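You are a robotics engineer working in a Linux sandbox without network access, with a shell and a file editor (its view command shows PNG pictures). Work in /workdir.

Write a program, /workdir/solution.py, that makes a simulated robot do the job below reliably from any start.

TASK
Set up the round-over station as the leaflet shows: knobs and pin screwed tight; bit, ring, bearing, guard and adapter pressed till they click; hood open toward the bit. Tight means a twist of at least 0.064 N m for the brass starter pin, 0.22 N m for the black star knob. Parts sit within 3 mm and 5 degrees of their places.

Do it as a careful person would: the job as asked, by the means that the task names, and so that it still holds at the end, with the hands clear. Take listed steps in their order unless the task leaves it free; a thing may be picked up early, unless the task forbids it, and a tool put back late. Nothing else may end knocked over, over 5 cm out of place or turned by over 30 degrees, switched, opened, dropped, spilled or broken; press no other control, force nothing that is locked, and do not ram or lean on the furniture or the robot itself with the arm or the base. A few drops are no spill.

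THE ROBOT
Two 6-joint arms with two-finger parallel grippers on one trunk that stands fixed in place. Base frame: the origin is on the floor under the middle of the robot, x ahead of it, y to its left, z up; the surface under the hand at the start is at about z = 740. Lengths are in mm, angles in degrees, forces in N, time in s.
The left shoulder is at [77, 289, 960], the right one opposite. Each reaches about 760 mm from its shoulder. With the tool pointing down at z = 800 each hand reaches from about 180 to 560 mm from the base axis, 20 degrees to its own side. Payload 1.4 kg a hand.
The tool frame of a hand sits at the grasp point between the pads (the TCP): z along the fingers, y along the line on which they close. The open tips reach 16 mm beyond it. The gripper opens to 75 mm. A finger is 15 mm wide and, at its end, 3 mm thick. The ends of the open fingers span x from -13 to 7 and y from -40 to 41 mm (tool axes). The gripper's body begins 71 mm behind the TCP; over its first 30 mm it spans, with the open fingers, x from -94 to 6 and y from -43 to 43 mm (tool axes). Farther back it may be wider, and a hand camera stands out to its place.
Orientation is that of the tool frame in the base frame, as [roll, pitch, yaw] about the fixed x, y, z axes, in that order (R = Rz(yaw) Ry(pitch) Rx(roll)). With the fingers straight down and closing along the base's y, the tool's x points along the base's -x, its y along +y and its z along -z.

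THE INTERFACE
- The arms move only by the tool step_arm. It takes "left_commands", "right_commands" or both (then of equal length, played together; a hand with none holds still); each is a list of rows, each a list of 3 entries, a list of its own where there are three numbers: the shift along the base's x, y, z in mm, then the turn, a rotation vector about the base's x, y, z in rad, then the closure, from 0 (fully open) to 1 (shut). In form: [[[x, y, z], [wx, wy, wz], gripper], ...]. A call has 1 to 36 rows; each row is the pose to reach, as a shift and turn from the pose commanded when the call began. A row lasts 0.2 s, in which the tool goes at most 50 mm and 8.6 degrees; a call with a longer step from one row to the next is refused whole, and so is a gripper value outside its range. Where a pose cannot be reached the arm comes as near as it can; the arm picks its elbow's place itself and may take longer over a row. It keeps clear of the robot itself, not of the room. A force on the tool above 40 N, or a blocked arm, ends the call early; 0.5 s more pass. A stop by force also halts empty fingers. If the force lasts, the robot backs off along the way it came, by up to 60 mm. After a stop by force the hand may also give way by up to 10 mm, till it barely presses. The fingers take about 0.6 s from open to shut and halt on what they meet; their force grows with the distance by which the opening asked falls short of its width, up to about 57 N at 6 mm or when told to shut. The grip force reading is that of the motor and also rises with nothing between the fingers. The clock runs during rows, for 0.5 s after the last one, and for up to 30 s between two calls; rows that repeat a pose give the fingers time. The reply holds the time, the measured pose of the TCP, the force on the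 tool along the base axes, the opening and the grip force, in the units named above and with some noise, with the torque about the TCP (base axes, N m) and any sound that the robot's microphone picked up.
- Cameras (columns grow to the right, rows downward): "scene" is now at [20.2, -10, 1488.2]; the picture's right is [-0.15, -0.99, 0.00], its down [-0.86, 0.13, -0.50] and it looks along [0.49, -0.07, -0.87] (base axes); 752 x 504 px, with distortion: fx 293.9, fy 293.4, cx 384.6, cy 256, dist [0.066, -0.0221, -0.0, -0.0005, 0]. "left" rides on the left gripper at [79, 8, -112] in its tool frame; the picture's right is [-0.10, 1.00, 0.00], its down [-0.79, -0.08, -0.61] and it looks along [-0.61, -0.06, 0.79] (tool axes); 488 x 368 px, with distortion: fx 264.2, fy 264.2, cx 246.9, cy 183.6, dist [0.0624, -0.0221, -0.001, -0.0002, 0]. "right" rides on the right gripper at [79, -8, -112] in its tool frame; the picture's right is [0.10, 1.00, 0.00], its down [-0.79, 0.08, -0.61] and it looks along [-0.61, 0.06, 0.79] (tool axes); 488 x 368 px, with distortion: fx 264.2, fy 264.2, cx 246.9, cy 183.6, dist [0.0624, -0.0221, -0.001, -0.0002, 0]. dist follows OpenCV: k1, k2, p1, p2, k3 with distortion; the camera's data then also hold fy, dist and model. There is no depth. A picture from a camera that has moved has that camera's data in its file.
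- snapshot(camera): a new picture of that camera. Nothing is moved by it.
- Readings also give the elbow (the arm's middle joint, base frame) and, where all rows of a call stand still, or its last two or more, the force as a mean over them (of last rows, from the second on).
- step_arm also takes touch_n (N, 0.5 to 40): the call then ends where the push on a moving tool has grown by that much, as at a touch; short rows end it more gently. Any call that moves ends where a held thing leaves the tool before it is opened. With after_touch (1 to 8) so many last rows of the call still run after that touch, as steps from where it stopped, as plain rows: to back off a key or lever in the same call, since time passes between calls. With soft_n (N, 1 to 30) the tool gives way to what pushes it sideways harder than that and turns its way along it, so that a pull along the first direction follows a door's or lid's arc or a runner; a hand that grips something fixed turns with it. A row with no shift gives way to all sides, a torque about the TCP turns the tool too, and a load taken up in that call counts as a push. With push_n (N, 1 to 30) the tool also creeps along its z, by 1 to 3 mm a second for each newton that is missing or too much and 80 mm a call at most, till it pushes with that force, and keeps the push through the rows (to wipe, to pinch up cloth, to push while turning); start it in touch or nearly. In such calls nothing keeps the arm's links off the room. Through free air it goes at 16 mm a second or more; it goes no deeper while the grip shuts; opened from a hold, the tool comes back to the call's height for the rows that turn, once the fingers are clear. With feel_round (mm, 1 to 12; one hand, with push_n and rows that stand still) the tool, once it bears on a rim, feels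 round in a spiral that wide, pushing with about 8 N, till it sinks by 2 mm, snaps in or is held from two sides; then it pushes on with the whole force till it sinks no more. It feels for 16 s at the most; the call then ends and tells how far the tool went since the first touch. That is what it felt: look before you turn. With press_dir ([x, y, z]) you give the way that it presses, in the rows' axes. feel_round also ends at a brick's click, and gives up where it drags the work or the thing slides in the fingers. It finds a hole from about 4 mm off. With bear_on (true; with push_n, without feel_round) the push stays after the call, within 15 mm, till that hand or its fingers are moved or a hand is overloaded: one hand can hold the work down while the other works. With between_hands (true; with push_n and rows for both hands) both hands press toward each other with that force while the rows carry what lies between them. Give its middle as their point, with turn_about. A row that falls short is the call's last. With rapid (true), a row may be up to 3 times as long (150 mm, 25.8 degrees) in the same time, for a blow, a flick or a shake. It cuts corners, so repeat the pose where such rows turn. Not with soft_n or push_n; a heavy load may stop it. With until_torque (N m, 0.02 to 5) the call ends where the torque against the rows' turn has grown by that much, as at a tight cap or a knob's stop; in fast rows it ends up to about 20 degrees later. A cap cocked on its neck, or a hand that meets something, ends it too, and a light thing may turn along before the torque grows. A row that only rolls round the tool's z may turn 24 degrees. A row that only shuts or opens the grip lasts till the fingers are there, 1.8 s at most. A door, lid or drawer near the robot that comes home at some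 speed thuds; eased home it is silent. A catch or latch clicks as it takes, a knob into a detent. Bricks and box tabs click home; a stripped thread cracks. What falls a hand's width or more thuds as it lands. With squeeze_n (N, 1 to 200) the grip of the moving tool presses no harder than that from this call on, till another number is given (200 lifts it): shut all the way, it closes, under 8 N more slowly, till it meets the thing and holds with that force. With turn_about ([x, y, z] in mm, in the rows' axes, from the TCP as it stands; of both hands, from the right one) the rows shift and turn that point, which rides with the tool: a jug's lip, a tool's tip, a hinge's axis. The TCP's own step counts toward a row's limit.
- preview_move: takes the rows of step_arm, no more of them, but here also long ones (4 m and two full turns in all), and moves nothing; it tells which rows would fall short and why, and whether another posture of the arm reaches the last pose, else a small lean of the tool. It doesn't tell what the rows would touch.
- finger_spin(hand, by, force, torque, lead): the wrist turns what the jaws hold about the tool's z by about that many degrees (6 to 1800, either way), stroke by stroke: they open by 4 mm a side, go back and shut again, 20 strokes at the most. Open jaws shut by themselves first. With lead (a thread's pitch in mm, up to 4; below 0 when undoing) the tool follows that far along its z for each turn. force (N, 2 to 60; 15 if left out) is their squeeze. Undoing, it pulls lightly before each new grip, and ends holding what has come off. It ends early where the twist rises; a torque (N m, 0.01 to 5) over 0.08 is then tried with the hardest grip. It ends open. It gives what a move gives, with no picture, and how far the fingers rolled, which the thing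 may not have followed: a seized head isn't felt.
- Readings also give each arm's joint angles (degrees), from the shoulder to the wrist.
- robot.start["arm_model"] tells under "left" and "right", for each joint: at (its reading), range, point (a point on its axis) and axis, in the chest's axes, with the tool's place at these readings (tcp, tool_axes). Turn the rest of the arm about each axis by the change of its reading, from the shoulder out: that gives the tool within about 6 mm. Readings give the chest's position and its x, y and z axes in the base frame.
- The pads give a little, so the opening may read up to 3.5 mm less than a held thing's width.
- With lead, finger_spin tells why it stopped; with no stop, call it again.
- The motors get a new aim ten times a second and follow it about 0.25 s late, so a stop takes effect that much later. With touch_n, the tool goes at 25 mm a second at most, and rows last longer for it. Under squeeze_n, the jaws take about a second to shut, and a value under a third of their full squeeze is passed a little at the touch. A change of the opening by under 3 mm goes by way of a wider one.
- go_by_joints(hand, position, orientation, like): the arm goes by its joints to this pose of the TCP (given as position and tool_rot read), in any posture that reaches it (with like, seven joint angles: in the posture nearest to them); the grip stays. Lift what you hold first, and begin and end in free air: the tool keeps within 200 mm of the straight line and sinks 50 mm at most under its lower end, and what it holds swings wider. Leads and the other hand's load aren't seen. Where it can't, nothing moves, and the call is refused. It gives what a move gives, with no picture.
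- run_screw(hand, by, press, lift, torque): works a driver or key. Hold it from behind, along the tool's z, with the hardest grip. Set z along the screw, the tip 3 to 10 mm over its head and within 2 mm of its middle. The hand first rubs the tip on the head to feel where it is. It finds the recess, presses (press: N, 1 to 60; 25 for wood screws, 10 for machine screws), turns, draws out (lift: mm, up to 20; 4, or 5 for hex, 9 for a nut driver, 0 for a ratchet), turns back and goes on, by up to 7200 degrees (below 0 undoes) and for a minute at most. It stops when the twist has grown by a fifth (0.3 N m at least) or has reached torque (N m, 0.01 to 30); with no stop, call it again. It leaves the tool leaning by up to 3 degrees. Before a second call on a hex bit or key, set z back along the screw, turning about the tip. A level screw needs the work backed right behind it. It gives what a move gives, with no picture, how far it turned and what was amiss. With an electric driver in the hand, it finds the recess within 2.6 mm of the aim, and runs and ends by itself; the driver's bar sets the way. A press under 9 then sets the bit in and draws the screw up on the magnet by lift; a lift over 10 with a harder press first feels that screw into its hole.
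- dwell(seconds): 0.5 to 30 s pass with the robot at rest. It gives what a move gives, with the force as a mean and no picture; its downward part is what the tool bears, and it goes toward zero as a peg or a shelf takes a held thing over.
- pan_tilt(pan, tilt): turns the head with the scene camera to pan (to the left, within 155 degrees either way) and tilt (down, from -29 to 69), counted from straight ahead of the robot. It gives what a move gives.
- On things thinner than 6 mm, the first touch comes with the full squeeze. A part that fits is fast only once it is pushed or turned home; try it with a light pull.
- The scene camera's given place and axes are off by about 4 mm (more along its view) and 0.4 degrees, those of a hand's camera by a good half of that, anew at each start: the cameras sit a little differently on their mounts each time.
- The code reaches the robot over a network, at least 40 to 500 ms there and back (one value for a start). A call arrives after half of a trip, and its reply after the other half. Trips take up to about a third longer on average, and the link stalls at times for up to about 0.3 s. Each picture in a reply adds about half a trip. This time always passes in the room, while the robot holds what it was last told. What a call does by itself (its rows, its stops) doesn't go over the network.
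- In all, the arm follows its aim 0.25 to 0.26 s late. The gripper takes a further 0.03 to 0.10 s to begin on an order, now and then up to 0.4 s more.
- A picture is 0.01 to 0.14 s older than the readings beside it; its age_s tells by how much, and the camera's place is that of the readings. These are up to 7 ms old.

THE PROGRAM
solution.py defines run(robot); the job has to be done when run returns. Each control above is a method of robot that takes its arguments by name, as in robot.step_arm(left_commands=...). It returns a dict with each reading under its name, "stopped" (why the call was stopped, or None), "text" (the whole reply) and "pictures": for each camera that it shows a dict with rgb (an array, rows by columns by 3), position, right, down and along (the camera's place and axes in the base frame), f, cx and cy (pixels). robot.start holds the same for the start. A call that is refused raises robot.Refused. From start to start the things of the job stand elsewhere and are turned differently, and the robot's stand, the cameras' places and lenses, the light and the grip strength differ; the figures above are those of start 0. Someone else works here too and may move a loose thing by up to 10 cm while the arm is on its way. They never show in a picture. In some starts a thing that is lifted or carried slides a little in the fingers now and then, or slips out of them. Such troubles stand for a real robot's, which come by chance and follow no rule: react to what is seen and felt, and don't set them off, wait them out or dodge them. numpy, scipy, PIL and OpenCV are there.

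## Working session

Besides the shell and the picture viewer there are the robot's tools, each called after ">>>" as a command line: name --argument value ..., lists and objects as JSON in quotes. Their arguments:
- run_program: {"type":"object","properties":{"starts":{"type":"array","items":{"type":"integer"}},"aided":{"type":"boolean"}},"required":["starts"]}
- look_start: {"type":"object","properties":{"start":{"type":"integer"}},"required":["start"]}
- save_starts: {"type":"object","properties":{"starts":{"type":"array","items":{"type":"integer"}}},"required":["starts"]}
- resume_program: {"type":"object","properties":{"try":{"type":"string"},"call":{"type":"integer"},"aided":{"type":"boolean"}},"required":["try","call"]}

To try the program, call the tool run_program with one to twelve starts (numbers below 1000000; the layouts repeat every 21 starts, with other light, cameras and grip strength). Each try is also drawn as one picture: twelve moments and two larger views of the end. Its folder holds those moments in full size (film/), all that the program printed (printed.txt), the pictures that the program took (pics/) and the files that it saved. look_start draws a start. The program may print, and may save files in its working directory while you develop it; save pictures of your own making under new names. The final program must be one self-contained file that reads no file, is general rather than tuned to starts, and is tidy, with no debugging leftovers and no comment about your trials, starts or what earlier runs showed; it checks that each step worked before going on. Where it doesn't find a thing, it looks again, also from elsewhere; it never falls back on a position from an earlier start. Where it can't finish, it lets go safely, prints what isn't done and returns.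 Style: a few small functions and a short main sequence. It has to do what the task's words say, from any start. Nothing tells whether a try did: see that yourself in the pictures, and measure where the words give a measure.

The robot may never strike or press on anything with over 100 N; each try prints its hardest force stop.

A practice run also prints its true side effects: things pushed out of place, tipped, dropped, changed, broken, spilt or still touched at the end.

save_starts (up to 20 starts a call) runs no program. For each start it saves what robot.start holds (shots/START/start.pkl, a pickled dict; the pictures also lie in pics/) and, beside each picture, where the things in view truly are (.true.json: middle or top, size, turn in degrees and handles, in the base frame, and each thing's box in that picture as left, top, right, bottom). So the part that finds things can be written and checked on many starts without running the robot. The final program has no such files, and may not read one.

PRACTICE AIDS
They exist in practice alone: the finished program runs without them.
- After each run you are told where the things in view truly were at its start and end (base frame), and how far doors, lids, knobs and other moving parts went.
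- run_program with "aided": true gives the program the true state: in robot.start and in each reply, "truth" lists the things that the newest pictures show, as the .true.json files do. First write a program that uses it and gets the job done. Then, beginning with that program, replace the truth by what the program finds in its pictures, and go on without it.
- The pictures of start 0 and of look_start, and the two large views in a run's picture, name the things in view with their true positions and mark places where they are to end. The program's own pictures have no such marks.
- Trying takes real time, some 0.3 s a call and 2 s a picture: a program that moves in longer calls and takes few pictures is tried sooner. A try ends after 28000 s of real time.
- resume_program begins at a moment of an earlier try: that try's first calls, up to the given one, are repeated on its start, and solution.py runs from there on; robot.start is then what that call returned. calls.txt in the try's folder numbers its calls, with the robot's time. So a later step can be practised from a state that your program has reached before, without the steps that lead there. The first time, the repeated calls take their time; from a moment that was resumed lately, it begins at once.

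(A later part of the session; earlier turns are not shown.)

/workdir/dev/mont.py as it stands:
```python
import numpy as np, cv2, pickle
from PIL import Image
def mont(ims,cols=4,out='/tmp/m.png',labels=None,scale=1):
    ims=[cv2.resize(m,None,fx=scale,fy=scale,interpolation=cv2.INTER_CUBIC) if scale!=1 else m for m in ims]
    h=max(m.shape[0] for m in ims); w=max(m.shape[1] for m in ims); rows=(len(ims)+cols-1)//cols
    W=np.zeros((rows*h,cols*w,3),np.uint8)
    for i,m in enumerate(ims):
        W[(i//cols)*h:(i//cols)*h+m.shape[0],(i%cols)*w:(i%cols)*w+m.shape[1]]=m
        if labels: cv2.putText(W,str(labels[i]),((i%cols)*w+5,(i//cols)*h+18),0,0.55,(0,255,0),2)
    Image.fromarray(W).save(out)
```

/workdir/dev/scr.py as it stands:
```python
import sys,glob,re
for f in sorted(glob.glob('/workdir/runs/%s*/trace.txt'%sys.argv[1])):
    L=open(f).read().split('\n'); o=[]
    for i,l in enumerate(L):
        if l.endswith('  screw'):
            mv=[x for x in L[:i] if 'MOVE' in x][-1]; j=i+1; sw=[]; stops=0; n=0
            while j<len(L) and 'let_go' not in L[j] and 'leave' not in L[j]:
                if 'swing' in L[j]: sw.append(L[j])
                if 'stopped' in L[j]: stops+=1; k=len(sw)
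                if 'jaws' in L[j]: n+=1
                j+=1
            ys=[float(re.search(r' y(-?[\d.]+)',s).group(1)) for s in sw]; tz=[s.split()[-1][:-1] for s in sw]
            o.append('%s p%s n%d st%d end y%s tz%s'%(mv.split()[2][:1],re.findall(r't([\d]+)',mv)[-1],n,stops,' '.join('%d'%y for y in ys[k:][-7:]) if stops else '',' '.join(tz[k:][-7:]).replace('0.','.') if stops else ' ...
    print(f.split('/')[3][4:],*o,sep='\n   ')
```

```bash
cd /workdir; cat dev/build.py dev/debug.py dev/tr.py dev/lib.py dev/ov.py
```

```text
import sys,glob,pickle,base64,os
# build.py final | - [run tag]   env STOP=name EXTRA=file
src=''.join(open(f).read() for f in sorted(glob.glob('/workdir/src/s[0-9]*.py')))
if sys.argv[1]!='final':
    if sys.argv[1]!='-': src+='\n'+open(sys.argv[1]).read()
    src+='\nSTOP=%r\n'%os.environ.get('STOP')
    if len(sys.argv)>2:
        d=sorted(glob.glob('/workdir/runs/%s*'%sys.argv[2]))[0]; S=pickle.load(open(d+'/states.pkl','rb')); n=min(k for k in S if S[k][0]==sys.argv[3]); src+='RESUME=(%d,%r,%r)\n'%(n,base64.b64encode(S[n][1]),S[n][0]); print('resume',os.path.basename(d),n)
    else: src+='RESUME=None\n'
    src+=open('/workdir/dev/debug.py').read()
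compile(src,'s','exec'); open('/workdir/solution.py','w').write(src.rstrip()+'\n')


# ======== development harness
import pickle, time, zlib, base64, traceback, sys
np.set_printoptions(precision=1, suppress=True, linewidth=200)
LOG = []; NCALL = [0]; OUT = open('trace.txt', 'w'); CELL = []
def ps(T): return '(%.1f %.1f %.1f y%.1f t%.1f)' % (*T[:3, 3], yaw_of(T) / DEG, tilt_of(T) / DEG)
def ms(m): return '[%.1f %.1f %.1f|%.1f %.1f %.1f]' % (*m[:3], *m[3:] / DEG)
def fs(f): return '[%.0f %.0f %.0f]' % tuple(f)
def say(*a): print('#%d' % NCALL[0], *a, file=OUT, flush=True)
_print = print
def print(*a, **k):
    _print(*a, **k)
    if 'file' not in k: say('PRINT', *a)
class Recorder:
    def __init__(s, robot): s.robot = robot; s.start = robot.start; s.Refused = robot.Refused
    def __getattr__(s, name):
        def call(**kw):
            r = getattr(s.robot, name)(**kw); NCALL[0] += 1
            keep = dict(r); keep['pictures'] = {c: dict(p, rgb=cv2.imencode('.jpg', p['rgb'], [1, 97, cv2.IMWRITE_JPEG_SAMPLING_FACTOR, 0x111111])[1]) for c, p in (r.get('pictures') or {}).items()}
            LOG.append(dict(n=NCALL[0], call=name, kw=kw, reply=keep))
            odd = [l for l in r['text'].split('\n') if l.split(':')[0] not in r and 'joints allow' not in l] if name != 'snapshot' else []
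            odd += [k + ' ' + str(r[k])[:70] for k in ('heard', 'stopped') if r.get(k)]
            if odd: say('    !', ' / '.join(odd)[:260])
            return r
        return call
def truth_of(word):
    return ' '.join('<%d %d %d y%d t%d>' % (*t['centre'], (t['yaw'] + 270) % 360 - 180, t['tilt']) for t in (LOG[-1]['reply'].get('truth') or []) if word in t['name'].split()[-1])
def world_now(w): return dict(x=w.x.copy(), slots=dict(w.slots), rest=dict(w.rest), parent=dict(w.parent), read=dict(w.read), basis=dict(w.basis), opening=dict(w.opening), things=list(w.things))
def _after(owner, name, then, first=None):
    f = getattr(owner, name) if owner else globals()[name]
    def g(*a, **k):
        if first: first(*a, **k)
        r = f(*a, **k); then(r, *a, **k); return r
    setattr(owner, name, g) if owner else globals().__setitem__(name, g)
def _looked(shares, cell, hand, *wanted):
    w = cell.world; LOG[-1].update(world=world_now(w), shares=shares)
    say('  look', 'plate %.2f' % shares.get('plate', np.nan), *['%s %.2f %s %s' % (n, shares.get(n, np.nan), ps(w.pose(n)), truth_of(kind_of(n))) for n in wanted])
_after(Cell, 'look', _looked)
def _snapped(pic, cell, camera): LOG[-1].update(world=world_now(cell.world))
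_after(Cell, 'snapshot', _snapped)
def _nudged(r, cell, hand, name, *a, **k):
    goal = sys._getframe(2).f_locals.get('goal'); say('    v', ms(-cell.miss(name, goal())) if goal else '', fs(cell.force(hand)))
_after(Cell, 'nudge', _nudged)
def _jaws(r, cell, hand, opening, **k):
    if sys._getframe(2).f_code.co_name != 'screw' or opening == 0: say('  jaws', '%.1f' % cell.world.opening[hand], fs(cell.force(hand)))
_after(Cell, 'jaws', _jaws)
def _sent(r, cell, hand, *a, **k):
    if sys._getframe(2).f_code.co_name == 'swing' and cell.closure[hand] == 1: say('    swing', ps(cell.world.pose(hand) @ DOWN), fs(cell.force(hand)), '<%.2f %.2f %.2f>' % tuple(cell.reply[hand + '_wrist_torque']))
_after(Cell, 'send', _sent)
def _searched(r, world, picture, name, *a, **k):
    LOG[-1].update(world=world_now(world)); say('search', name, ps(world.pose(name)), truth_of(kind_of(name)), ' '.join('%d/%.2f/%.2f/y%d' % (a, s, l, yaw_of(T) / DEG) for a, T, s, l in world.trials[:3]))
_after(None, 'search', _searched)
def _moving(cell, m):
    w = cell.world; say('MOVE', m.name, m.hand, '%.1f' % m.cost, ps(w.pose(m.name) @ m.hold @ DOWN), '>', m.place.base, ps(w.pose(m.place.base) @ m.end @ m.hold @ DOWN))
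_after(None, 'carry_out', lambda *a: 0, _moving)
for _n in ('insert', 'examine', 'press', 'screw', 'let_go', 'leave', 'locate'):
    if _n in globals(): _after(None, _n, lambda *a, **k: 0, lambda *a, _n=_n, **k: say(' ', _n))
STATES = {}
def checkpoint(cell, tag):
    if NCALL[0] not in STATES: STATES[NCALL[0]] = (tag, zlib.compress(pickle.dumps((vars(cell.world), {k: v for k, v in vars(cell).items() if k not in ('robot', 'world', 'picture', 'reply')})))); say('== checkpoint', tag)
_mount = mount
def mount(cell, name):
    if RESUME and list(SEATS).index(name) < list(SEATS).index(RESUME[2]): return
    if STOP == name: raise SystemError('stop')
    checkpoint(cell, name); return _mount(cell, name)
if RESUME:
    def _restore(cell, robot):
        cell.robot = robot; cell.world = World(); a, b = pickle.loads(zlib.decompress(base64.b64decode(RESUME[1])))
        vars(cell.world).update(a); vars(cell).update(b); cell.take(robot.robot.dwell(seconds=.5)); NCALL[0] = RESUME[0] + 1
    Cell.__init__ = _restore; survey = lambda cell: None
_run = run
def run(robot):
    try: _run(Recorder(robot)); say('END')
    except Exception: e = traceback.format_exc(); say('FAILED', e.strip().split('\n')[-1] if 'Trouble' in e[-150:] else e[-900:]); _print(e[-100:])
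    finally: pickle.dump(LOG, open('log.pkl', 'wb')); pickle.dump(STATES, open('states.pkl', 'wb'))
# tr.py run [first last] [-v]: compact trace
import sys,glob,re
a=[x for x in sys.argv[1:] if x!='-v']; full='-v' in sys.argv
lines=open(sorted(glob.glob('/workdir/runs/%s*'%a[0]))[0]+'/trace.txt').read().split('\n')
def num(x):
    if x.isdigit(): return int(x)
    return int([l for l in lines if 'checkpoint '+x in l or 'MOVE '+x in l][0].split()[0][1:])
lo=num(a[1]) if len(a)>1 else 0; hi=num(a[2]) if len(a)>2 else 1e9; n=0; out=[]
for l in lines:
    m=re.match(r'#(\d+)',l); n=int(m.group(1)) if m else n
    if lo<=n<=hi and 'checkpoint' not in l: out.append(re.sub(r' +',' ',l).replace('-0]','0]').replace('-0 ','0 '))
if not full:
    kind=lambda l:(l.split()+['',''])[1]
    o=[]
    for i,l in enumerate(out):
        nxt=kind(out[i+1]) if i+1<len(out) else ''
        if kind(l)=='v' and nxt=='v': continue
        if kind(l) in('swing','jaws') and any(kind(x)=='jaws' for x in out[i+1:i+3]) and any(kind(x)=='swing' for x in out[i+1:i+3]): continue
        o.append(l)
    out=o
print('\n'.join(x[:200] for x in out))
import os; os.environ['OMP_NUM_THREADS']='1'; os.environ['OPENBLAS_NUM_THREADS']='1'
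import sys,pickle,time,glob,json
sys.path.insert(0,'/workdir/dev')
for f in sorted(glob.glob('/workdir/src/s[0-9]*.py')): exec(compile(open(f).read(),f,'exec'))
from mont import mont
np.set_printoptions(precision=1,suppress=True,linewidth=200)
def tool_of(r,h): return pose(r[h+'_position'],Rotation.from_euler('xyz',r[h+'_tool_rot'],degrees=True).as_rotvec())
def q_of(r,h): return np.radians(np.delete(r[h+'_joint angles'],2))
def overlay(world,pic,scale=2,names=None,gamma=1):
    im=cv2.resize(pic.rgb,None,fx=scale,fy=scale,interpolation=cv2.INTER_CUBIC).clip(0,255)
    im=(255*(im/255)**gamma).astype(np.uint8)
    e=Edges(world,pic,names or [n for n in world.things if n!='table']+list(HANDS),world.scene(),9000)
    for p,m in zip(e.pixels,e.normals):
        t=m[::-1]*(1,-1)*0.5; a=((p+t+.5)*scale-.5)*16; b=((p-t+.5)*scale-.5)*16
        cv2.line(im,tuple(a.astype(int)),tuple(b.astype(int)),(0,255,0),1,cv2.LINE_AA,4)
    return im
def ps(T): return '(%.1f %.1f %.1f y%.1f t%.1f)'%(*T[:3,3],yaw_of(T)/DEG,tilt_of(T)/DEG)

def load(run): return pickle.load(open(sorted(glob.glob('/workdir/runs/%s*'%run))[0]+'/log.pkl','rb'))
def picture_of(l):
    cam=l['kw']['camera']; d=dict(l['reply']['pictures'][cam])
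    if d['rgb'].ndim<3: d['rgb']=cv2.imdecode(d['rgb'],1)
    return Picture(d,cam)
# ov.py run n1,n2,.. [cols scale crop] : overlays
from lib import *
L=load(sys.argv[1]); N={l['n']:l for l in L}
if len(sys.argv)<3:
    for l in L:
        if 'shares' in l: print(l['n'],l['kw']['camera'][0],' '.join('%s:%.2f'%(''.join(x[:3] for x in k.split()),v) for k,v in l['shares'].items() if v==v))
    sys.exit()
ns=eval('[%s]'%sys.argv[2]); cols=int(sys.argv[3]) if len(sys.argv)>3 else 3; sc=float(sys.argv[4]) if len(sys.argv)>4 else 1.3; crop=eval(sys.argv[5]) if len(sys.argv)>5 else None
ims=[]
for n in ns:
    l=N[abs(n)]; cam=l['kw']['camera']; pic=picture_of(l)
    if 'world' in l and n>0: w=World(); vars(w).update(l['world']); im=overlay(w,pic,sc,gamma=.8)
    else: im=cv2.resize((255*(pic.rgb/255)**.8).astype(np.uint8),None,fx=sc,fy=sc,interpolation=cv2.INTER_CUBIC)
    if crop: im=im[int(crop[0]*sc):int(crop[1]*sc),int(crop[2]*sc):int(crop[3]*sc)]
    ims.append(im[::-1,::-1].copy() if cam!='scene' else im)
mont(ims,cols,labels=ns)
```

View /workdir/start0/pics/000_scene.png

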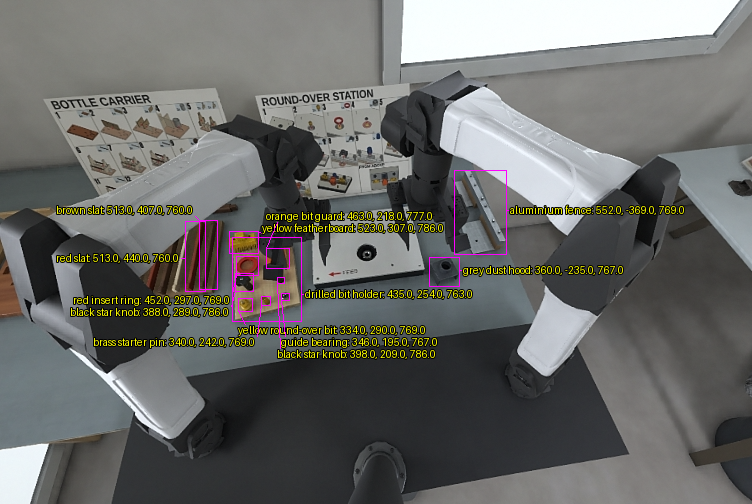

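```bash
cd /workdir; ls runs | tail -15; ls runs/018_start5*; cd dev; python3 tr.py 018_start5 0 260
```

```text
016_start19
017_start1
017_start12
017_start19
017_start2
018_start0
018_start12
018_start13
018_start16
018_start2
018_start3
018_start4
018_start5
018_start7
018_start8
calls.txt
film
film.png
log.pkl
pics
printed.txt
solution.py
states.pkl
trace.txt
#4 search plate (440.8 -27.6 779.8 y0.1 t0.0) 519/0.97/0.89/y0 512/0.96/0.89/y0 511/0.96/0.89/y0
#4 search leaflet (688.3 -99.0 740.1 y1.1 t0.0) 132/1.00/0.75/y1 132/1.00/0.75/y1 131/1.00/0.75/y1
#4 search other leaflet (728.1 526.0 740.0 y0.3 t0.0) 116/0.95/0.73/y0 115/0.95/0.72/y0 115/0.95/0.72/y0
#4 search holder (440.7 226.5 739.9 y8.9 t0.0) 402/0.88/0.58/y8 399/0.87/0.58/y8 398/0.87/0.58/y8
#4 search fence (394.7 -346.8 740.0 y88.6 t0.0) <394 -364 769 y89 t0> 235/0.87/0.45/y88 234/0.87/0.45/y88 234/0.87/0.45/y88
#4 search adapter (583.4 -212.2 740.0 y0.0 t0.0) <586 -214 762 y-30 t0> 46/0.89/0.37/y0 43/0.86/0.36/y0
#4 search hood (341.0 -215.5 740.0 y-115.9 t0.0) <343 -217 767 y-24 t0> 111/0.82/0.77/y-116 110/0.82/0.77/y-118 104/0.84/0.77/y64
#4 MOVE bit left 5.2 (334.5 261.8 788.7 y-31.2 t20.0) > plate (434.5 -25.5 790.7 y-39.9 t20.0)
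#6 look plate 0.94 bit 0.72 (341.3 259.5 743.9 y8.7 t0.1) <341 259 769 y9 t0>
#7 v [-1.2 -0.2 23.2|-0.2 -0.4 0.8] [-1 0 0]
#8 look plate 0.93 bit 0.73 (341.7 259.7 743.9 y8.7 t0.0) <341 259 769 y9 t0>
#10 v [0.9 -0.6 -0.0|-0.2 -0.2 -0.1] [0 0 1]
#11 jaws 30.8 [-2 0 4]
#13 look plate 0.95 bit 0.85 (341.5 260.7 780.0 y8.7 t0.5) <341 260 805 y9 t0>
#13 insert
#15 look plate 0.86 bit 0.92 (436.9 -29.3 793.1 y-0.4 t0.9) <437 -31 818 y0 t1>
#16 v [-1.6 0.5 30.6|0.1 0.4 -0.1] [0 0 0]
#17 look plate 0.83 bit 0.85 (437.4 -29.7 776.3 y-0.5 t0.3) <437 -31 802 y0 t1>
#28 v [0.0 -1.0 0.5|-0.3 0.0 0.0] [-1 0 3]
#29 ! heard snap
#29 v [0.4 -0.8 -1.0|-0.1 -0.1 0.1] [-3 2 7]
#29 press
#29 let_go
#31 jaws 40.5 [0 0 0]
#31 leave
#33 look plate 0.80 bit 0.93 (440.4 -28.9 746.6 y-0.0 t0.1) <440 -30 771 y1 t0>
#33 MOVE ring left 4.7 (456.1 270.1 785.3 y-3.3 t14.9) > plate (437.1 -26.4 793.1 y-36.1 t15.0)
#35 look plate 0.90 ring 0.63 (458.8 270.0 765.6 y8.8 t0.1) <459 270 769 y9 t0> <356 165 767 y9 t0>
#37 v [1.3 -0.1 21.5|-0.0 -0.3 -0.1] [0 0 0]
#38 look plate 0.95 ring 0.59 (458.7 270.0 765.6 y8.8 t0.1) <459 270 769 y9 t0> <356 165 767 y9 t0>
#40 v [-0.6 0.8 0.2|0.0 0.1 -0.0] [0 0 1]
#41 jaws 54.0 [-2 0 3]
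#43 look plate 0.94 ring 0.92 (461.2 270.4 801.5 y8.8 t1.0) <460 271 805 y9 t1> <356 165 767 y9 t0>
#43 insert
#45 look plate 0.85 ring 0.93 (441.2 -29.1 812.4 y-24.3 t0.5) <441 -29 816 y-25 t1> <356 165 767 y9 t0>
#46 v [-1.8 0.9 16.0|0.0 0.5 -0.4] [0 0 1]
#47 look plate 0.82 ring 0.87 (437.9 -28.1 789.4 y-24.4 t0.4) <438 -28 793 y-25 t1> <356 165 767 y9 t0>
#50 v [-0.7 0.8 6.6|0.3 -0.3 0.1] [1 -1 7]
#51 look plate 0.75 ring 0.77 (438.9 -28.0 779.9 y-23.9 t0.4) <439 -28 784 y-24 t1> <356 165 767 y9 t0>
#53 look plate 0.78 ring 0.86 (441.2 -29.3 787.3 y-24.0 t0.4) <441 -30 791 y-24 t1> <356 165 767 y9 t0>
#60 v [0.7 -0.6 2.3|-0.1 -0.1 0.1] [1 0 7]
#61 look plate 0.81 ring 0.75 (440.3 -29.8 776.0 y-24.0 t0.1) <440 -30 780 y-24 t1> <356 165 767 y9 t0>
#61 let_go
#63 jaws 63.6 [-2 1 2]
#65 jaws 42.8 [1 -1 -1]
#65 press
#69 v [-2.9 -0.8 2.6|-1.7 0.1 0.1] [0 0 1]
#70 ! heard snap
#70 v [-3.2 -0.8 -0.6|-1.7 0.1 0.1] [0 0 4]
#70 leave
#72 look plate 0.77 ring 0.75 (439.3 -28.3 773.8 y-23.9 t0.9) <440 -30 776 y-24 t0> <356 165 767 y9 t0>
#72 MOVE bearing left 2.9 (354.4 168.0 780.6 y-63.2 t10.0) > bit (437.1 -27.2 803.9 y-36.0 t9.8)
#74 look plate 0.88 bearing 0.71 (356.3 165.6 763.2 y8.7 t0.1) <356 165 767 y9 t0>
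#75 v [0.4 -0.0 22.5|0.2 -0.3 0.4] [0 0 0]
#76 look plate 0.86 bearing 0.78 (356.9 165.5 762.8 y8.8 t0.2) <356 165 767 y9 t0>
#78 v [-0.5 1.0 0.6|0.1 0.3 -0.1] [-2 0 0]
#79 jaws 17.3 [0 0 1]
#81 look plate 0.84 bearing 0.81 (357.2 165.8 800.1 y8.8 t0.4) <356 164 803 y10 t0>
#81 insert
#83 look plate 0.83 bearing 0.79 (444.4 -32.9 827.2 y35.5 t0.9) <444 -33 831 y36 t1>
#86 v [-0.1 0.3 19.8|0.1 -0.1 0.2] [-1 0 0]
#87 look plate 0.83 bearing 0.82 (439.9 -28.9 806.3 y36.1 t0.1) <439 -29 810 y37 t0>
#94 v [0.5 -0.4 1.0|-0.1 -0.2 0.0] [1 -1 2]
#95 ! heard snap
#95 v [0.3 -0.1 -0.3|-0.1 -0.2 0.1] [1 -1 6]
#95 press
#95 let_go
#97 jaws 27.6 [1 0 0]
#97 leave
#99 look plate 0.88 bearing 0.97 (440.5 -29.8 786.9 y36.0 t0.1) <440 -30 791 y37 t0>
#99 MOVE pin left 4.3 (345.1 213.8 787.8 y-15.2 t14.9) > plate (386.9 -90.6 810.0 y-48.1 t15.0)
#101 look plate 0.95 pin 0.89 (350.2 212.6 757.8 y8.8 t0.1) <348 212 769 y9 t0>
#103 v [-0.3 -0.9 22.2|-0.0 -0.0 0.2] [0 0 1]
#104 look plate 0.90 pin 0.87 (350.1 212.6 757.8 y8.8 t0.1) <348 212 769 y9 t0>
#106 v [-0.5 -0.3 0.6|-0.1 -0.0 -0.3] [0 0 0]
#107 jaws 12.4 [-2 1 2]
#109 look plate 0.91 pin 0.70 (351.2 210.9 794.1 y8.6 t0.9) <349 211 805 y9 t0>
#109 insert
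#111 look plate 0.86 pin 0.92 (391.0 -97.1 820.3 y-24.6 t0.5) <389 -97 832 y-24 t1>
#112 v [-1.5 1.2 18.7|-0.0 0.4 -0.2] [0 0 1]
#113 look plate 0.86 pin 0.87 (388.6 -94.0 798.5 y-24.4 t0.8) <387 -94 810 y-24 t1>
#119 v [0.1 -1.2 5.5|-0.1 -0.1 0.4] [0 0 7]
#120 look plate 0.70 pin 0.79 (391.8 -95.9 785.2 y-23.7 t0.2) <390 -95 797 y-22 t0>
#120 screw
#185 swing (394.6 -87.9 808.7 y-122.3 t16.0) [0 2 0] <0.28 0.39 0.07>
#188 jaws 12.8 [-1 1 1]
#189 ! stopped stopped in row 4 (left hand): the torque grew by the amount asked; the
#189 swing (385.3 -94.2 812.1 y-12.3 t16.7) [-2 4 -1] <0.01 0.00 -0.10>
#190 swing (384.7 -94.2 811.4 y-11.6 t16.8) [2 -1 7] <-0.10 0.14 0.12>
#191 swing (384.8 -93.9 811.4 y-13.8 t16.9) [1 -1 8] <-0.23 0.13 0.13>
#192 swing (384.9 -93.7 811.3 y-15.9 t16.8) [-1 2 3] <-0.36 0.02 0.17>
#193 swing (384.7 -93.6 811.3 y-18.4 t17.0) [1 0 7] <-0.36 0.07 0.13>
#194 swing (385.1 -93.4 811.3 y-20.9 t16.7) [0 2 4] <-0.37 0.05 0.15>
#195 swing (385.0 -93.1 811.3 y-23.4 t16.8) [2 0 8] <-0.36 0.12 0.13>
#196 swing (385.3 -92.9 811.2 y-25.6 t16.7) [1 0 8] <-0.37 0.04 0.27>
#197 swing (385.5 -93.1 811.6 y-24.3 t16.7) [-2 4 1] <-0.22 0.07 -0.14>
#197 let_go
#198 jaws 22.5 [0 1 0]
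#198 leave
#200 look plate 0.86 pin 0.82 (391.1 -94.5 780.3 y-22.7 t0.4) <390 -95 791 y-24 t0>
#200 MOVE fence right 6.0 (422.0 -397.7 785.7 y-1.6 t15.0) > plate (459.4 -57.8 825.5 y-90.1 t15.0)
#204 look plate 1.00 fence 0.91 (393.5 -347.8 740.0 y88.1 t0.0) <394 -364 769 y89 t0>
#205 v [0.4 2.2 21.8|0.3 0.4 0.2] [1 0 0]
#206 look plate nan fence 0.86 (393.4 -347.8 740.0 y88.1 t0.0) <394 -364 769 y89 t0>
#214 v [-1.3 -0.1 0.6|0.1 0.4 -0.1] [2 0 -1]
#215 jaws 17.4 [-1 0 0]
#217 look plate nan fence 0.88 (404.8 -350.3 770.6 y88.1 t3.1) <404 -366 798 y89 t2>
#217 insert
#220 look plate 0.89 fence 0.84 (493.2 -52.7 815.9 y-0.4 t4.2) <479 -49 845 y0 t4>
#224 v [-0.3 -0.5 25.0|0.1 0.2 -0.2] [2 1 -5]
#225 look plate 0.75 fence 0.86 (505.6 -33.1 803.2 y-0.6 t0.3) <491 -31 832 y0 t0>
#240 v [-1.6 1.1 -1.5|0.6 -0.1 0.2] [0 -3 6]
#241 look plate 0.80 fence 0.79 (506.7 -32.8 780.6 y-0.7 t0.5) <492 -31 810 y0 t0>
#243 v [-0.3 0.6 -0.0|1.5 -0.3 -0.3] [0 -7 15]
#243 let_go
#245 jaws 28.0 [-2 -2 0]
#245 leave
#247 look plate 0.89 fence 0.88 (506.6 -32.3 779.9 y-0.6 t0.4) <492 -30 809 y0 t0>
#247 MOVE left knob left 4.3 (392.2 257.6 814.1 y8.6 t15.0) > plate (502.5 69.3 841.5 y-18.5 t15.0)
#250 look plate 0.92 left knob 0.96 (396.9 258.3 757.9 y-9.3 t0.3) <395 260 786 y9 t0> <408 181 786 y9 t0>
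#251 v [0.1 0.8 23.9|-0.2 -0.2 1.6] [0 0 1]
#252 look plate 0.93 left knob 0.91 (396.8 258.5 758.0 y-9.3 t0.3) <395 260 786 y9 t0> <408 181 786 y9 t0>
#255 v [2.0 -0.0 0.0|0.1 -0.3 0.1] [-1 0 0]
#256 jaws 32.6 [0 0 0]
#258 look plate 0.89 left knob 0.91 (397.2 258.5 796.0 y-9.9 t0.5) <396 260 824 y9 t0> <408 181 786 y9 t0>
#258 insert
#260 look plate 0.93 left knob 0.93 (510.8 67.3 827.9 y-33.7 t0.8) <510 70 856 y-15 t1> <408 181 786 y9 t0>
```

```bash
cd /workdir/dev; python3 tr.py 018_start5 260 999 | cut -c1-150; python3 scr.py 018 | cut -c1-200 | head -40
```

```text
#260 look plate 0.93 left knob 0.93 (510.8 67.3 827.9 y-33.7 t0.8) <510 70 856 y-15 t1> <408 181 786 y9 t0>
#261 v [-3.2 2.7 20.1|0.4 0.5 0.3] [0 0 0]
#262 look plate 0.93 left knob 0.93 (503.9 70.0 805.4 y-36.2 t0.6) <504 73 834 y-18 t1> <408 181 786 y9 t0>
#266 v [0.5 -1.2 6.5|-0.2 -0.1 -0.2] [3 -1 6]
#267 look plate 0.90 left knob 0.89 (508.1 66.7 791.7 y-36.7 t0.2) <508 70 820 y-18 t0> <408 181 786 y9 t0>
#267 screw
#268 ! stopped stopped in row 5 (left hand): the torque grew by the amount asked; the
#268 swing (505.5 68.4 847.5 y-44.9 t16.1) [-1 1 -1] <-0.07 0.03 -0.02>
#269 swing (505.8 69.1 847.1 y-45.4 t15.7) [-2 1 4] <-0.01 0.02 0.06>
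#270 swing (505.5 68.8 847.1 y-47.9 t15.8) [3 0 8] <-0.05 0.40 0.05>
#271 swing (505.9 68.7 846.8 y-50.6 t15.8) [-1 1 4] <-0.32 -0.29 0.05>
#272 swing (506.2 69.5 847.1 y-52.7 t15.8) [0 0 4] <-0.12 0.08 0.08>
#273 swing (505.9 69.2 847.2 y-55.2 t16.0) [1 0 5] <0.00 0.44 0.08>
#274 swing (506.3 69.8 847.3 y-57.9 t15.5) [-1 0 4] <0.00 0.02 0.06>
#275 swing (506.4 69.9 847.2 y-60.3 t15.7) [-2 1 2] <-0.02 0.21 0.04>
#276 swing (506.1 69.5 847.3 y-62.7 t15.7) [2 0 5] <0.05 0.48 0.06>
#277 swing (506.4 69.7 847.1 y-65.2 t15.9) [0 1 0] <0.00 0.52 0.11>
#278 swing (506.4 69.5 847.1 y-67.8 t15.9) [-1 1 0] <0.00 0.41 0.08>
#279 swing (506.7 70.2 847.1 y-70.3 t15.9) [1 0 3] <0.02 0.48 0.08>
#280 swing (506.5 69.1 847.5 y-73.1 t15.8) [-4 2 -1] <-0.21 -0.09 0.03>
#281 swing (506.9 69.9 847.0 y-75.1 t15.9) [-2 2 2] <-0.07 0.31 0.05>
#282 swing (507.3 70.5 847.0 y-77.7 t15.8) [-1 1 2] <-0.08 0.25 0.07>
#283 swing (507.3 70.3 847.1 y-80.4 t15.8) [-2 2 1] <-0.11 0.01 0.08>
#284 swing (507.4 70.3 846.8 y-83.0 t15.8) [-3 2 2] <-0.11 0.29 0.04>
#285 swing (507.4 70.4 846.8 y-85.3 t15.8) [-2 1 1] <0.04 0.53 0.03>
#286 swing (507.5 70.1 846.8 y-88.0 t15.8) [-3 1 1] <-0.16 0.13 0.02>
#352 swing (507.4 69.6 840.8 y-90.5 t15.7) [-2 2 1] <-0.01 0.49 0.03>
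#355 jaws 32.3 [-2 1 1]
#356 ! stopped stopped in row 5 (left hand): the torque grew by the amount asked; the
#356 swing (504.3 66.5 842.0 y8.7 t15.8) [1 0 3] <-0.14 -0.16 -0.11>
#357 swing (503.8 65.8 841.6 y8.7 t15.8) [3 -1 6] <0.02 0.17 0.09>
#358 swing (504.0 66.8 841.4 y6.2 t16.0) [3 -2 7] <0.24 0.29 0.15>
#359 swing (504.1 67.1 841.5 y4.2 t15.9) [1 -1 5] <0.30 0.34 0.12>
#360 swing (503.9 66.5 841.1 y1.7 t15.7) [0 0 5] <-0.37 -0.26 0.17>
#361 swing (504.1 67.2 841.5 y-0.6 t15.9) [2 -1 6] <-0.06 0.08 0.21>
#362 swing (504.0 67.2 841.5 y-2.9 t15.9) [2 -1 6] <0.00 0.13 0.25>
#363 swing (504.0 67.2 841.5 y-5.0 t16.0) [3 -1 6] <-0.02 0.19 0.24>
#364 swing (504.3 67.6 841.3 y-7.3 t15.7) [-3 2 1] <-0.16 -0.19 0.30>
#365 swing (504.1 67.5 841.6 y-9.7 t15.8) [2 -1 6] <0.06 0.27 0.32>
#366 swing (504.1 67.3 841.4 y-11.7 t15.8) [1 0 5] <-0.14 -0.03 0.40>
#367 swing (504.0 67.5 841.7 y-14.0 t15.8) [2 0 6] <-0.07 0.02 0.42>
#368 swing (504.3 68.0 841.6 y-16.5 t15.8) [-2 1 1] <-0.12 -0.11 0.45>
#369 swing (504.3 67.5 841.6 y-16.4 t15.5) [-4 3 0] <-0.23 -0.20 -0.19>
#369 let_go
#370 jaws 42.7 [0 0 0]
#370 leave
#372 look plate 0.91 left knob 0.91 (507.7 67.2 785.9 y-60.0 t0.3) <508 70 814 y-43 t0> <408 181 786 y9 t0>
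#372 MOVE right knob right 5.4 (404.6 174.5 814.0 y44.5 t30.1) > plate (499.8 -134.4 841.5 y17.5 t30.0)
#376 look plate 0.97 right knob 0.91 (406.8 176.5 758.0 y-9.7 t0.2) <508 70 814 y-43 t0> <408 181 786 y9 t0>
#381 v [0.7 1.0 23.7|0.1 -0.2 0.0] [-1 -1 0]
#382 look plate 0.94 right knob 0.92 (407.4 177.1 757.0 y-10.1 t0.3) <508 70 814 y-43 t0> <408 181 786 y9 t0>
#384 v [-0.2 -0.3 -0.4|-0.1 0.3 -0.1] [0 -1 0]
#385 jaws 32.4 [0 0 1]
#387 look plate 0.93 right knob 0.83 (410.8 180.6 794.4 y-10.2 t0.8) <508 70 814 y-43 t0> <410 184 822 y9 t0>
#387 insert
#389 look plate 0.88 right knob 0.85 (502.3 -135.7 828.2 y-37.7 t0.5) <508 70 814 y-43 t0> <507 -130 857 y-19 t1>
#390 v [0.8 -1.0 19.3|-0.3 0.0 -0.4] [0 0 0]
#391 look plate 0.88 right knob 0.80 (502.5 -137.0 805.1 y-37.2 t0.3) <508 70 814 y-43 t0> <508 -131 834 y-18 t0>
#398 v [0.9 0.7 5.7|0.2 -0.0 -0.1] [-2 -1 6]
#399 look plate 0.87 right knob 0.80 (502.7 -135.5 791.3 y-37.0 t0.1) <508 70 814 y-43 t0> <508 -130 820 y-18 t0>
#399 screw
#464 swing (499.0 -131.2 838.8 y-44.2 t30.6) [-3 -5 5] <0.36 0.24 0.02>
#467 jaws 32.4 [1 1 4]
#468 ! stopped stopped in row 13 (right hand): the torque grew by the amount asked; t
#468 swing (498.4 -135.1 838.8 y11.2 t30.5) [0 -1 4] <0.22 -0.23 -0.23>
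#469 swing (497.7 -134.3 838.2 y12.3 t30.6) [1 -1 5] <0.09 0.13 0.02>
#470 swing (497.5 -134.1 838.1 y10.5 t30.6) [1 -3 4] <0.30 0.28 0.22>
#471 swing (497.7 -133.9 838.1 y8.0 t30.6) [-2 -3 2] <0.44 -0.16 0.25>
#472 swing (497.6 -133.7 838.5 y5.8 t30.6) [-1 -3 2] <0.54 0.32 0.31>
#473 swing (497.9 -133.8 838.5 y3.3 t30.6) [-2 -4 1] <0.31 -0.11 0.31>
#474 swing (498.1 -133.4 838.8 y1.0 t30.4) [-1 -4 1] <0.44 -0.06 0.35>
#475 swing (498.0 -133.1 838.5 y-1.5 t30.7) [0 -5 3] <0.52 0.23 0.42>
#476 swing (498.0 -132.9 838.4 y-4.1 t30.6) [-2 -6 3] <0.80 0.20 0.49>
#477 swing (498.5 -134.4 838.5 y-3.0 t31.0) [2 1 6] <-0.04 0.08 -0.31>
#477 let_go
#479 jaws 42.2 [-1 -1 -1]
#479 leave
#481 look plate 0.90 right knob 0.46 (501.7 -136.0 786.1 y-97.7 t0.8) <508 70 814 y-43 t0> <508 -130 814 y-43 t0>
#481 examine
#483 look plate 0.87
#483 search hood (335.3 -220.0 740.1 y-25.9 t0.0) <343 -217 767 y-24 t0> 132/0.90/0.66/y-25 115/0.87/0.63/y60 111/0.89/0.65/y-118
#483 MOVE hood right 2.3 (331.3 -218.0 795.2 y-25.9 t15.0) > fence (486.7 -35.4 835.1 y-1.0 t15.0)
#485 look plate 0.91 hood 0.72 (335.1 -219.9 740.1 y-25.7 t0.0) <343 -217 767 y-24 t0>
#486 v [-1.4 -0.9 21.9|-0.1 0.3 -0.0] [0 0 0]
#487 look plate 0.98 hood 0.76 (335.1 -219.9 740.1 y-25.6 t0.0) <343 -217 767 y-24 t0>
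#489 v [-0.2 -1.6 0.3|-0.0 0.2 -0.3] [0 0 0]
#490 jaws 30.5 [1 1 3]
#492 look plate 0.99 hood 0.81 (334.2 -221.4 777.4 y-24.5 t0.4) <342 -219 804 y-24 t0>
#492 insert
#494 look plate 0.90 hood 0.81 (488.8 -40.7 829.5 y-0.5 t0.9) <494 -35 857 y-1 t1>
#495 look plate 0.87 hood 0.82 (488.6 -40.6 829.6 y-0.5 t1.1) <494 -35 857 y-1 t1>
#496 look plate 0.82 hood 0.82 (488.5 -40.6 829.7 y-0.6 t1.2) <494 -35 857 y-1 t1>
#498 look plate 0.90 hood 0.78 (489.0 -40.2 829.7 y-0.5 t1.2) <494 -35 857 y0 t1>
#499 look plate 0.90 hood 0.76 (488.9 -40.2 829.7 y-0.5 t1.3) <494 -35 857 y0 t1>
#502 v [1.2 1.2 14.8|0.4 -0.2 0.4] [0 -1 -1]
#503 look plate 0.87 hood 0.82 (497.0 -32.8 792.9 y-0.4 t0.3) <502 -27 820 y0 t0>
#508 v [-0.7 -0.5 4.7|-0.2 -0.3 -0.1] [1 1 6]
#509 look plate 0.88 hood 0.70 (491.5 -36.1 785.1 y-1.1 t0.4) <496 -31 812 y-1 t1>
#513 v [0.3 0.3 15.2|0.0 -0.0 -0.3] [2 1 -1]
#514 look plate 0.93 hood 0.81 (495.2 -34.0 793.7 y-1.2 t0.1) <500 -28 821 y-1 t1>
#522 v [0.8 -0.6 2.5|0.2 -0.2 0.1] [-1 -1 11]
#523 look plate 0.88 hood 0.77 (492.9 -35.5 785.2 y-0.7 t0.5) <498 -30 813 y-1 t1>
#525 v [-3.2 -0.6 12.8|-0.2 0.3 0.2] [1 1 0]
#526 look plate 0.86 hood 0.76 (492.5 -36.2 791.5 y-0.7 t0.4) <498 -31 818 y-1 t1>
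#531 v [-1.4 -0.8 5.3|-0.0 -0.1 0.3] [2 2 7]
#532 look plate 0.81 hood 0.74 (490.8 -36.9 785.7 y-0.7 t0.2) <496 -31 813 y-1 t1>
#534 v [0.3 0.1 14.8|-0.1 -0.1 0.1] [-2 -1 0]
#535 look plate 0.87 hood 0.81 (495.9 -34.7 794.5 y-0.8 t0.1) <501 -28 822 y-1 t1>
#539 v [-0.9 -1.8 4.3|-0.2 0.2 0.2] [2 1 10]
#540 look plate 0.84 hood 0.76 (490.8 -37.7 785.0 y-0.8 t0.3) <496 -32 813 y0 t1>
#542 look plate 0.88 hood 0.82 (494.6 -36.0 795.8 y-0.9 t0.2) <500 -29 823 y0 t1>
#552 v [-0.6 -0.9 3.8|-0.2 -0.0 0.1] [1 1 11]
#553 look plate 0.79 hood 0.73 (491.1 -37.2 785.1 y-0.9 t0.2) <496 -31 813 y-1 t1>
#555 v [0.0 0.7 14.5|0.2 0.1 -0.0] [-2 -1 -1]
#556 look plate 0.74 hood 0.82 (495.7 -35.0 793.7 y-1.0 t0.3) <500 -28 821 y0 t0>
#562 v [-0.6 0.7 -0.7|0.3 -0.0 0.2] [1 0 10]
#563 look plate 0.79 hood 0.82 (490.7 -35.9 779.8 y-0.8 t0.3) <496 -30 807 y0 t0>
#563 let_go
#565 jaws 40.5 [0 -1 0]
#565 leave
#567 look plate 0.96 hood 0.82 (490.6 -36.3 780.1 y-1.1 t0.3) <496 -30 807 y0 t0>
#567 MOVE adapter right 2.9 (573.5 -225.8 785.3 y60.0 t20.0) > hood (486.7 -39.2 860.3 y35.0 t20.0)
#569 look plate 0.91 adapter 0.82 (577.2 -222.1 740.0 y0.3 t0.0) <586 -214 762 y-30 t0>
#570 v [-0.4 -1.2 23.8|-0.1 -0.2 -0.1] [1 0 0]
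#571 look plate 0.98 adapter 0.87 (577.2 -222.2 739.9 y0.4 t0.0) <586 -214 762 y-30 t0>
#573 v [2.7 -0.1 0.7|0.1 -0.5 0.4] [-3 0 0]
#574 jaws 33.8 [0 0 3]
#576 look plate 0.83 adapter 0.90 (576.9 -223.4 774.6 y0.6 t0.6) <586 -216 797 y-30 t0>
#576 insert
#578 look plate 0.87 adapter 0.85 (487.0 -37.6 864.1 y-24.4 t1.0) <493 -31 887 y-55 t0>
#579 v [-0.9 -0.5 27.7|0.0 0.2 0.3] [2 2 0]
#580 look plate 0.82 adapter 0.81 (489.8 -37.1 842.5 y-25.0 t0.1) <496 -31 865 y-55 t1>
#591 v [-0.2 0.0 3.4|0.1 -0.2 -0.2] [0 0 8]
#592 look plate 0.66 adapter 0.78 (490.5 -36.0 820.6 y-25.6 t0.4) <496 -29 843 y-56 t1>
#592 press
#593 v [0.2 0.2 4.3|0.3 -0.5 -0.2] [0 0 10]
#594 ! heard snap
#594 v [0.1 0.1 0.9|0.3 -0.5 -0.2] [-1 -1 9]
#594 let_go
#596 jaws 43.4 [-2 -2 0]
#596 leave
#598 look plate 0.86 adapter 0.84 (491.3 -36.2 815.8 y-25.6 t0.8) <496 -29 839 y-56 t1>
#598 MOVE right featherboard left 4.6 (545.1 201.2 814.5 y-82.6 t39.8) > fence (451.7 -120.5 859.2 y-91.1 t40.0)
#601 look plate 0.83 right featherboard 0.70 (545.4 193.5 786.0 y8.5 t0.2) <529 282 786 y9 t0> <542 201 786 y9 t0>
#602 v [0.4 0.9 21.1|0.1 0.1 0.2] [0 0 1]
#603 look plate 0.91 right featherboard 0.63 (546.1 197.1 787.5 y7.1 t0.2) <529 282 786 y9 t0> <542 201 786 y9 t0>
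#605 v [3.1 -0.9 -0.4|-0.2 -0.5 -0.1] [-3 0 1]
#606 jaws 17.2 [-2 0 1]
#608 look plate 0.84 right featherboard 0.77 (547.6 197.4 821.2 y7.0 t1.3) <529 282 786 y9 t0> <544 201 820 y8 t2>
#608 insert
#610 look plate 0.89 right featherboard 0.73 (446.3 -124.9 867.6 y-1.9 t0.2) <529 282 786 y9 t0> <448 -121 867 y0 t1>
#612 v [1.3 -1.0 18.8|-0.2 -0.3 -0.0] [0 0 0]
#613 look plate 0.86 right featherboard 0.72 (449.4 -129.0 850.0 y-1.0 t0.7) <529 282 786 y9 t0> <451 -125 850 y0 t1>
#617 v [-0.0 -2.1 9.0|-0.5 0.0 0.2] [0 1 8]
#618 look plate 0.69 right featherboard 0.72 (451.4 -130.6 839.4 y-0.8 t0.6) <529 282 786 y9 t0> <453 -127 839 y0 t1>
#621 v [1.2 0.0 19.3|-0.1 -0.1 0.3] [0 0 -1]
#622 look plate 0.70 right featherboard 0.75 (448.5 -127.7 848.9 y-0.8 t0.2) <529 282 786 y9 t0> <449 -125 847 y0 t0>
#628 v [-1.1 -0.9 9.1|-0.4 0.2 -0.2] [0 1 8]
#629 look plate 0.72 right featherboard 0.75 (450.8 -129.3 839.3 y-1.3 t0.5) <529 282 786 y9 t0> <453 -125 839 y0 t1>
#631 look plate 0.87 right featherboard 0.74 (447.7 -126.2 844.6 y-1.1 t0.1) <529 282 786 y9 t0> <449 -122 844 y0 t0>
#643 v [-0.5 1.4 -2.1|0.1 0.1 0.2] [0 3 10]
#644 look plate 0.88 right featherboard 0.71 (452.1 -127.2 829.3 y-0.9 t0.2) <529 282 786 y9 t0> <454 -122 830 y0 t0>
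#644 let_go
#646 jaws 26.8 [-1 1 0]
#646 leave
#648 look plate 0.82 right featherboard 0.80 (452.1 -127.8 829.6 y-1.1 t0.6) <529 282 786 y9 t0> <454 -122 830 y0 t0>
#648 MOVE left featherboard left 2.3 (533.9 279.4 816.7 y-82.0 t10.3) > fence (455.2 59.8 859.7 y-91.1 t10.0)
#650 look plate 0.83 left featherboard 0.00 (534.5 276.0 787.0 y8.2 t0.6) <529 282 786 y9 t0> <454 -122 830 y0 t0>
#650 PRINT the left featherboard is not where it should be
#650 locate
#652 search holder (441.3 220.4 740.0 y7.8 t0.0) 244/0.90/0.58/y7 242/0.89/0.58/y7 241/0.89/0.58/y7
#652 MOVE left featherboard left 2.3 (533.6 278.1 815.8 y-82.1 t9.9) > fence (455.0 59.9 859.7 y-91.1 t10.0)
#654 look plate 0.85 left featherboard 0.63 (534.2 274.1 786.0 y10.3 t0.2) <529 282 786 y9 t0> <454 -122 830 y0 t0>
#655 v [0.1 1.2 22.0|0.0 0.0 -2.1] [-1 0 0]
#656 look plate 0.79 left featherboard 0.66 (534.3 274.2 786.0 y10.3 t0.2) <529 282 786 y9 t0> <454 -122 830 y0 t0>
#660 v [1.5 0.0 -0.5|-0.2 -0.4 0.1] [-1 0 0]
#661 jaws 17.1 [-1 0 0]
#663 look plate 0.77 left featherboard 0.60 (535.4 274.2 820.4 y7.6 t1.1) <531 281 820 y10 t1> <454 -122 830 y0 t0>
#663 insert
#665 look plate 0.93 left featherboard 0.84 (450.0 56.9 870.0 y-2.1 t0.7) <449 63 871 y1 t1> <454 -122 830 y0 t0>
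#667 v [0.7 -0.1 18.9|-0.4 -0.3 0.1] [0 0 0]
#668 look plate 0.94 left featherboard 0.86 (452.0 55.5 849.4 y-0.8 t0.7) <451 62 850 y2 t1> <454 -122 830 y0 t0>
#675 v [-1.6 1.5 7.6|0.2 0.4 0.4] [0 -1 9]
#676 look plate 0.80 left featherboard 0.81 (452.9 56.9 838.0 y-0.6 t0.3) <452 62 839 y2 t0> <454 -122 830 y0 t0>
#678 v [1.2 -0.5 18.4|-0.2 -0.4 0.4] [1 -1 -1]
#679 look plate 0.87 left featherboard 0.77 (452.4 55.6 847.5 y-0.5 t0.5) <452 62 848 y3 t1> <454 -122 830 y0 t0>
#686 v [-0.1 0.3 5.9|0.1 -0.1 -0.9] [2 -1 7]
#687 look plate 0.92 left featherboard 0.74 (455.0 56.0 836.3 y-2.0 t0.2) <454 62 837 y1 t1> <454 -122 830 y0 t0>
#693 v [0.2 0.8 -1.7|0.2 -0.3 -1.1] [0 -2 16]
#693 let_go
#695 jaws 27.1 [0 0 1]
#695 leave
#697 look plate 0.91 left featherboard 0.82 (455.8 55.8 829.7 y-0.8 t0.4) <454 63 830 y0 t0> <454 -122 830 y0 t0>
#697 MOVE guard left 3.1 (489.0 186.2 799.1 y8.0 t20.1) > fence (448.1 -35.8 851.1 y-1.1 t20.0)
#699 look plate 0.81 guard 0.66 (494.0 187.3 777.8 y8.0 t0.1) <473 191 777 y9 t0>
#700 v [1.7 0.4 22.6|-0.2 0.3 -0.4] [0 0 0]
#701 look plate 0.78 guard 0.70 (494.0 187.5 777.8 y8.0 t0.1) <473 191 777 y9 t0>
#703 v [0.5 1.2 0.4|0.2 0.2 0.1] [-2 0 0]
#704 jaws 51.2 [0 0 1]
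#706 look plate 0.83 guard 0.82 (495.6 188.6 810.3 y8.7 t0.3) <474 192 809 y10 t0>
#706 insert
#708 look plate 0.69 guard 0.76 (451.9 -32.9 872.7 y-2.1 t0.4) <434 -27 872 y-1 t1>
#712 v [0.0 -0.6 17.5|-0.2 -0.1 -0.2] [0 -1 -1]
#713 look plate 0.56 guard 0.74 (453.5 -35.7 846.9 y-1.2 t0.2) <436 -29 846 y0 t0>
#721 v [0.4 0.3 -0.2|0.0 -0.0 0.3] [0 0 1]
#722 ! heard snap
#722 v [0.1 -0.1 -1.3|-0.1 -0.0 0.3] [3 -2 7]
#722 press
#722 let_go
#724 jaws 60.9 [0 0 0]
#724 leave
#726 look plate 1.00 guard 0.81 (453.1 -35.9 830.0 y-0.5 t0.9) <436 -30 829 y0 t0>
#728 END

start0
   p p15 n17 st1 end y-36 -38 -40 -43 -45 -47 -47 tz.12 .14 .15 .15 .16 .19 -.16
   l p15 n17 st1 end y-8 -11 -13 -15 -17 -20 -19 tz.21 .26 .30 .36 .41 .45 -.16
   r p35 n17 st2 end y-30 -32 -35 -37 -40 -42 -42 tz.27 .30 .31 .38 .38 .45 -.31
start12
   p p15 n17 st1 end y-17 -20 -22 -24 -26 -29 -28 tz.09 .14 .14 .15 .18 .30 -.14
   l p25 n17 st1 end y-10 -13 -15 -17 -19 -22 -22 tz.20 .25 .32 .35 .38 .43 -.20
   r p50 n48 st1 end y-13 -16 -18 -21 -23 -25 -25 tz.20 .29 .31 .29 .39 .47 -.38
start13
start16
   p p35 n17 st1 end y52 50 47 45 42 40 41 tz.11 .13 .15 .13 .12 .33 -.16
   l p39 n22 st2 end y28 28 27 25 23 21 20 tz-.42 .20 .18 .31 .37 .56 -.36
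start2
   p p40 n17 st1 end y-5 -5 -7 -10 -12 -11 tz-.13 .13 .16 .12 .31 -.10
   l p45 n21 st1 end y-8 -10 -13 -15 -18 -20 -20 tz.28 .34 .40 .36 .41 .50 -.33
   r p40 n18 st1 end y52 50 48 45 43 41 41 tz.26 .21 .32 .39 .37 .44 -.33
start3
   p p10 n17 st1 end y-37 -39 -42 -44 -47 -48 -46 tz.14 .12 .14 .14 .12 .35 -.13
   l p15 n17 st1 end y-9 -11 -14 -16 -18 -21 -21 tz.23 .30 .32 .32 .39 .44 -.18
   r p44 n17 st9 end y-8 -10 -12 -15 -17 -20 -19 tz.23 .26 .32 .27 .30 .52 -.19
start4
   p p15 n17 st1 end y-16 -18 -20 -23 -25 -28 -27 tz.12 .12 .14 .15 .14 .19 -.11
start5
   p p15 n17 st1 end y-13 -15 -18 -20 -23 -25 -24 tz.13 .17 .13 .15 .13 .27 -.14
   l p15 n17 st2 end y-5 -7 -9 -11 -14 -16 -16 tz.24 .30 .32 .40 .42 .45 -.19
   r p30 n17 st1 end y8 5 3 1 -1 -4 -3 tz.25 .31 .31 .35 .42 .49 -.31
start7
   p p25 n17 st1 end y49 47 44 42 39 37 38 tz.12 .13 .13 .17 .14 .27 -.13
   l p29 n22 st2 end y15 15 15 15 tz-.38 .21 .45 -.33
   r p25 n17 st1 end y16 13 11 8 6 4 4 tz.28 .27 .30 .38 .41 .43 -.35
start8
```

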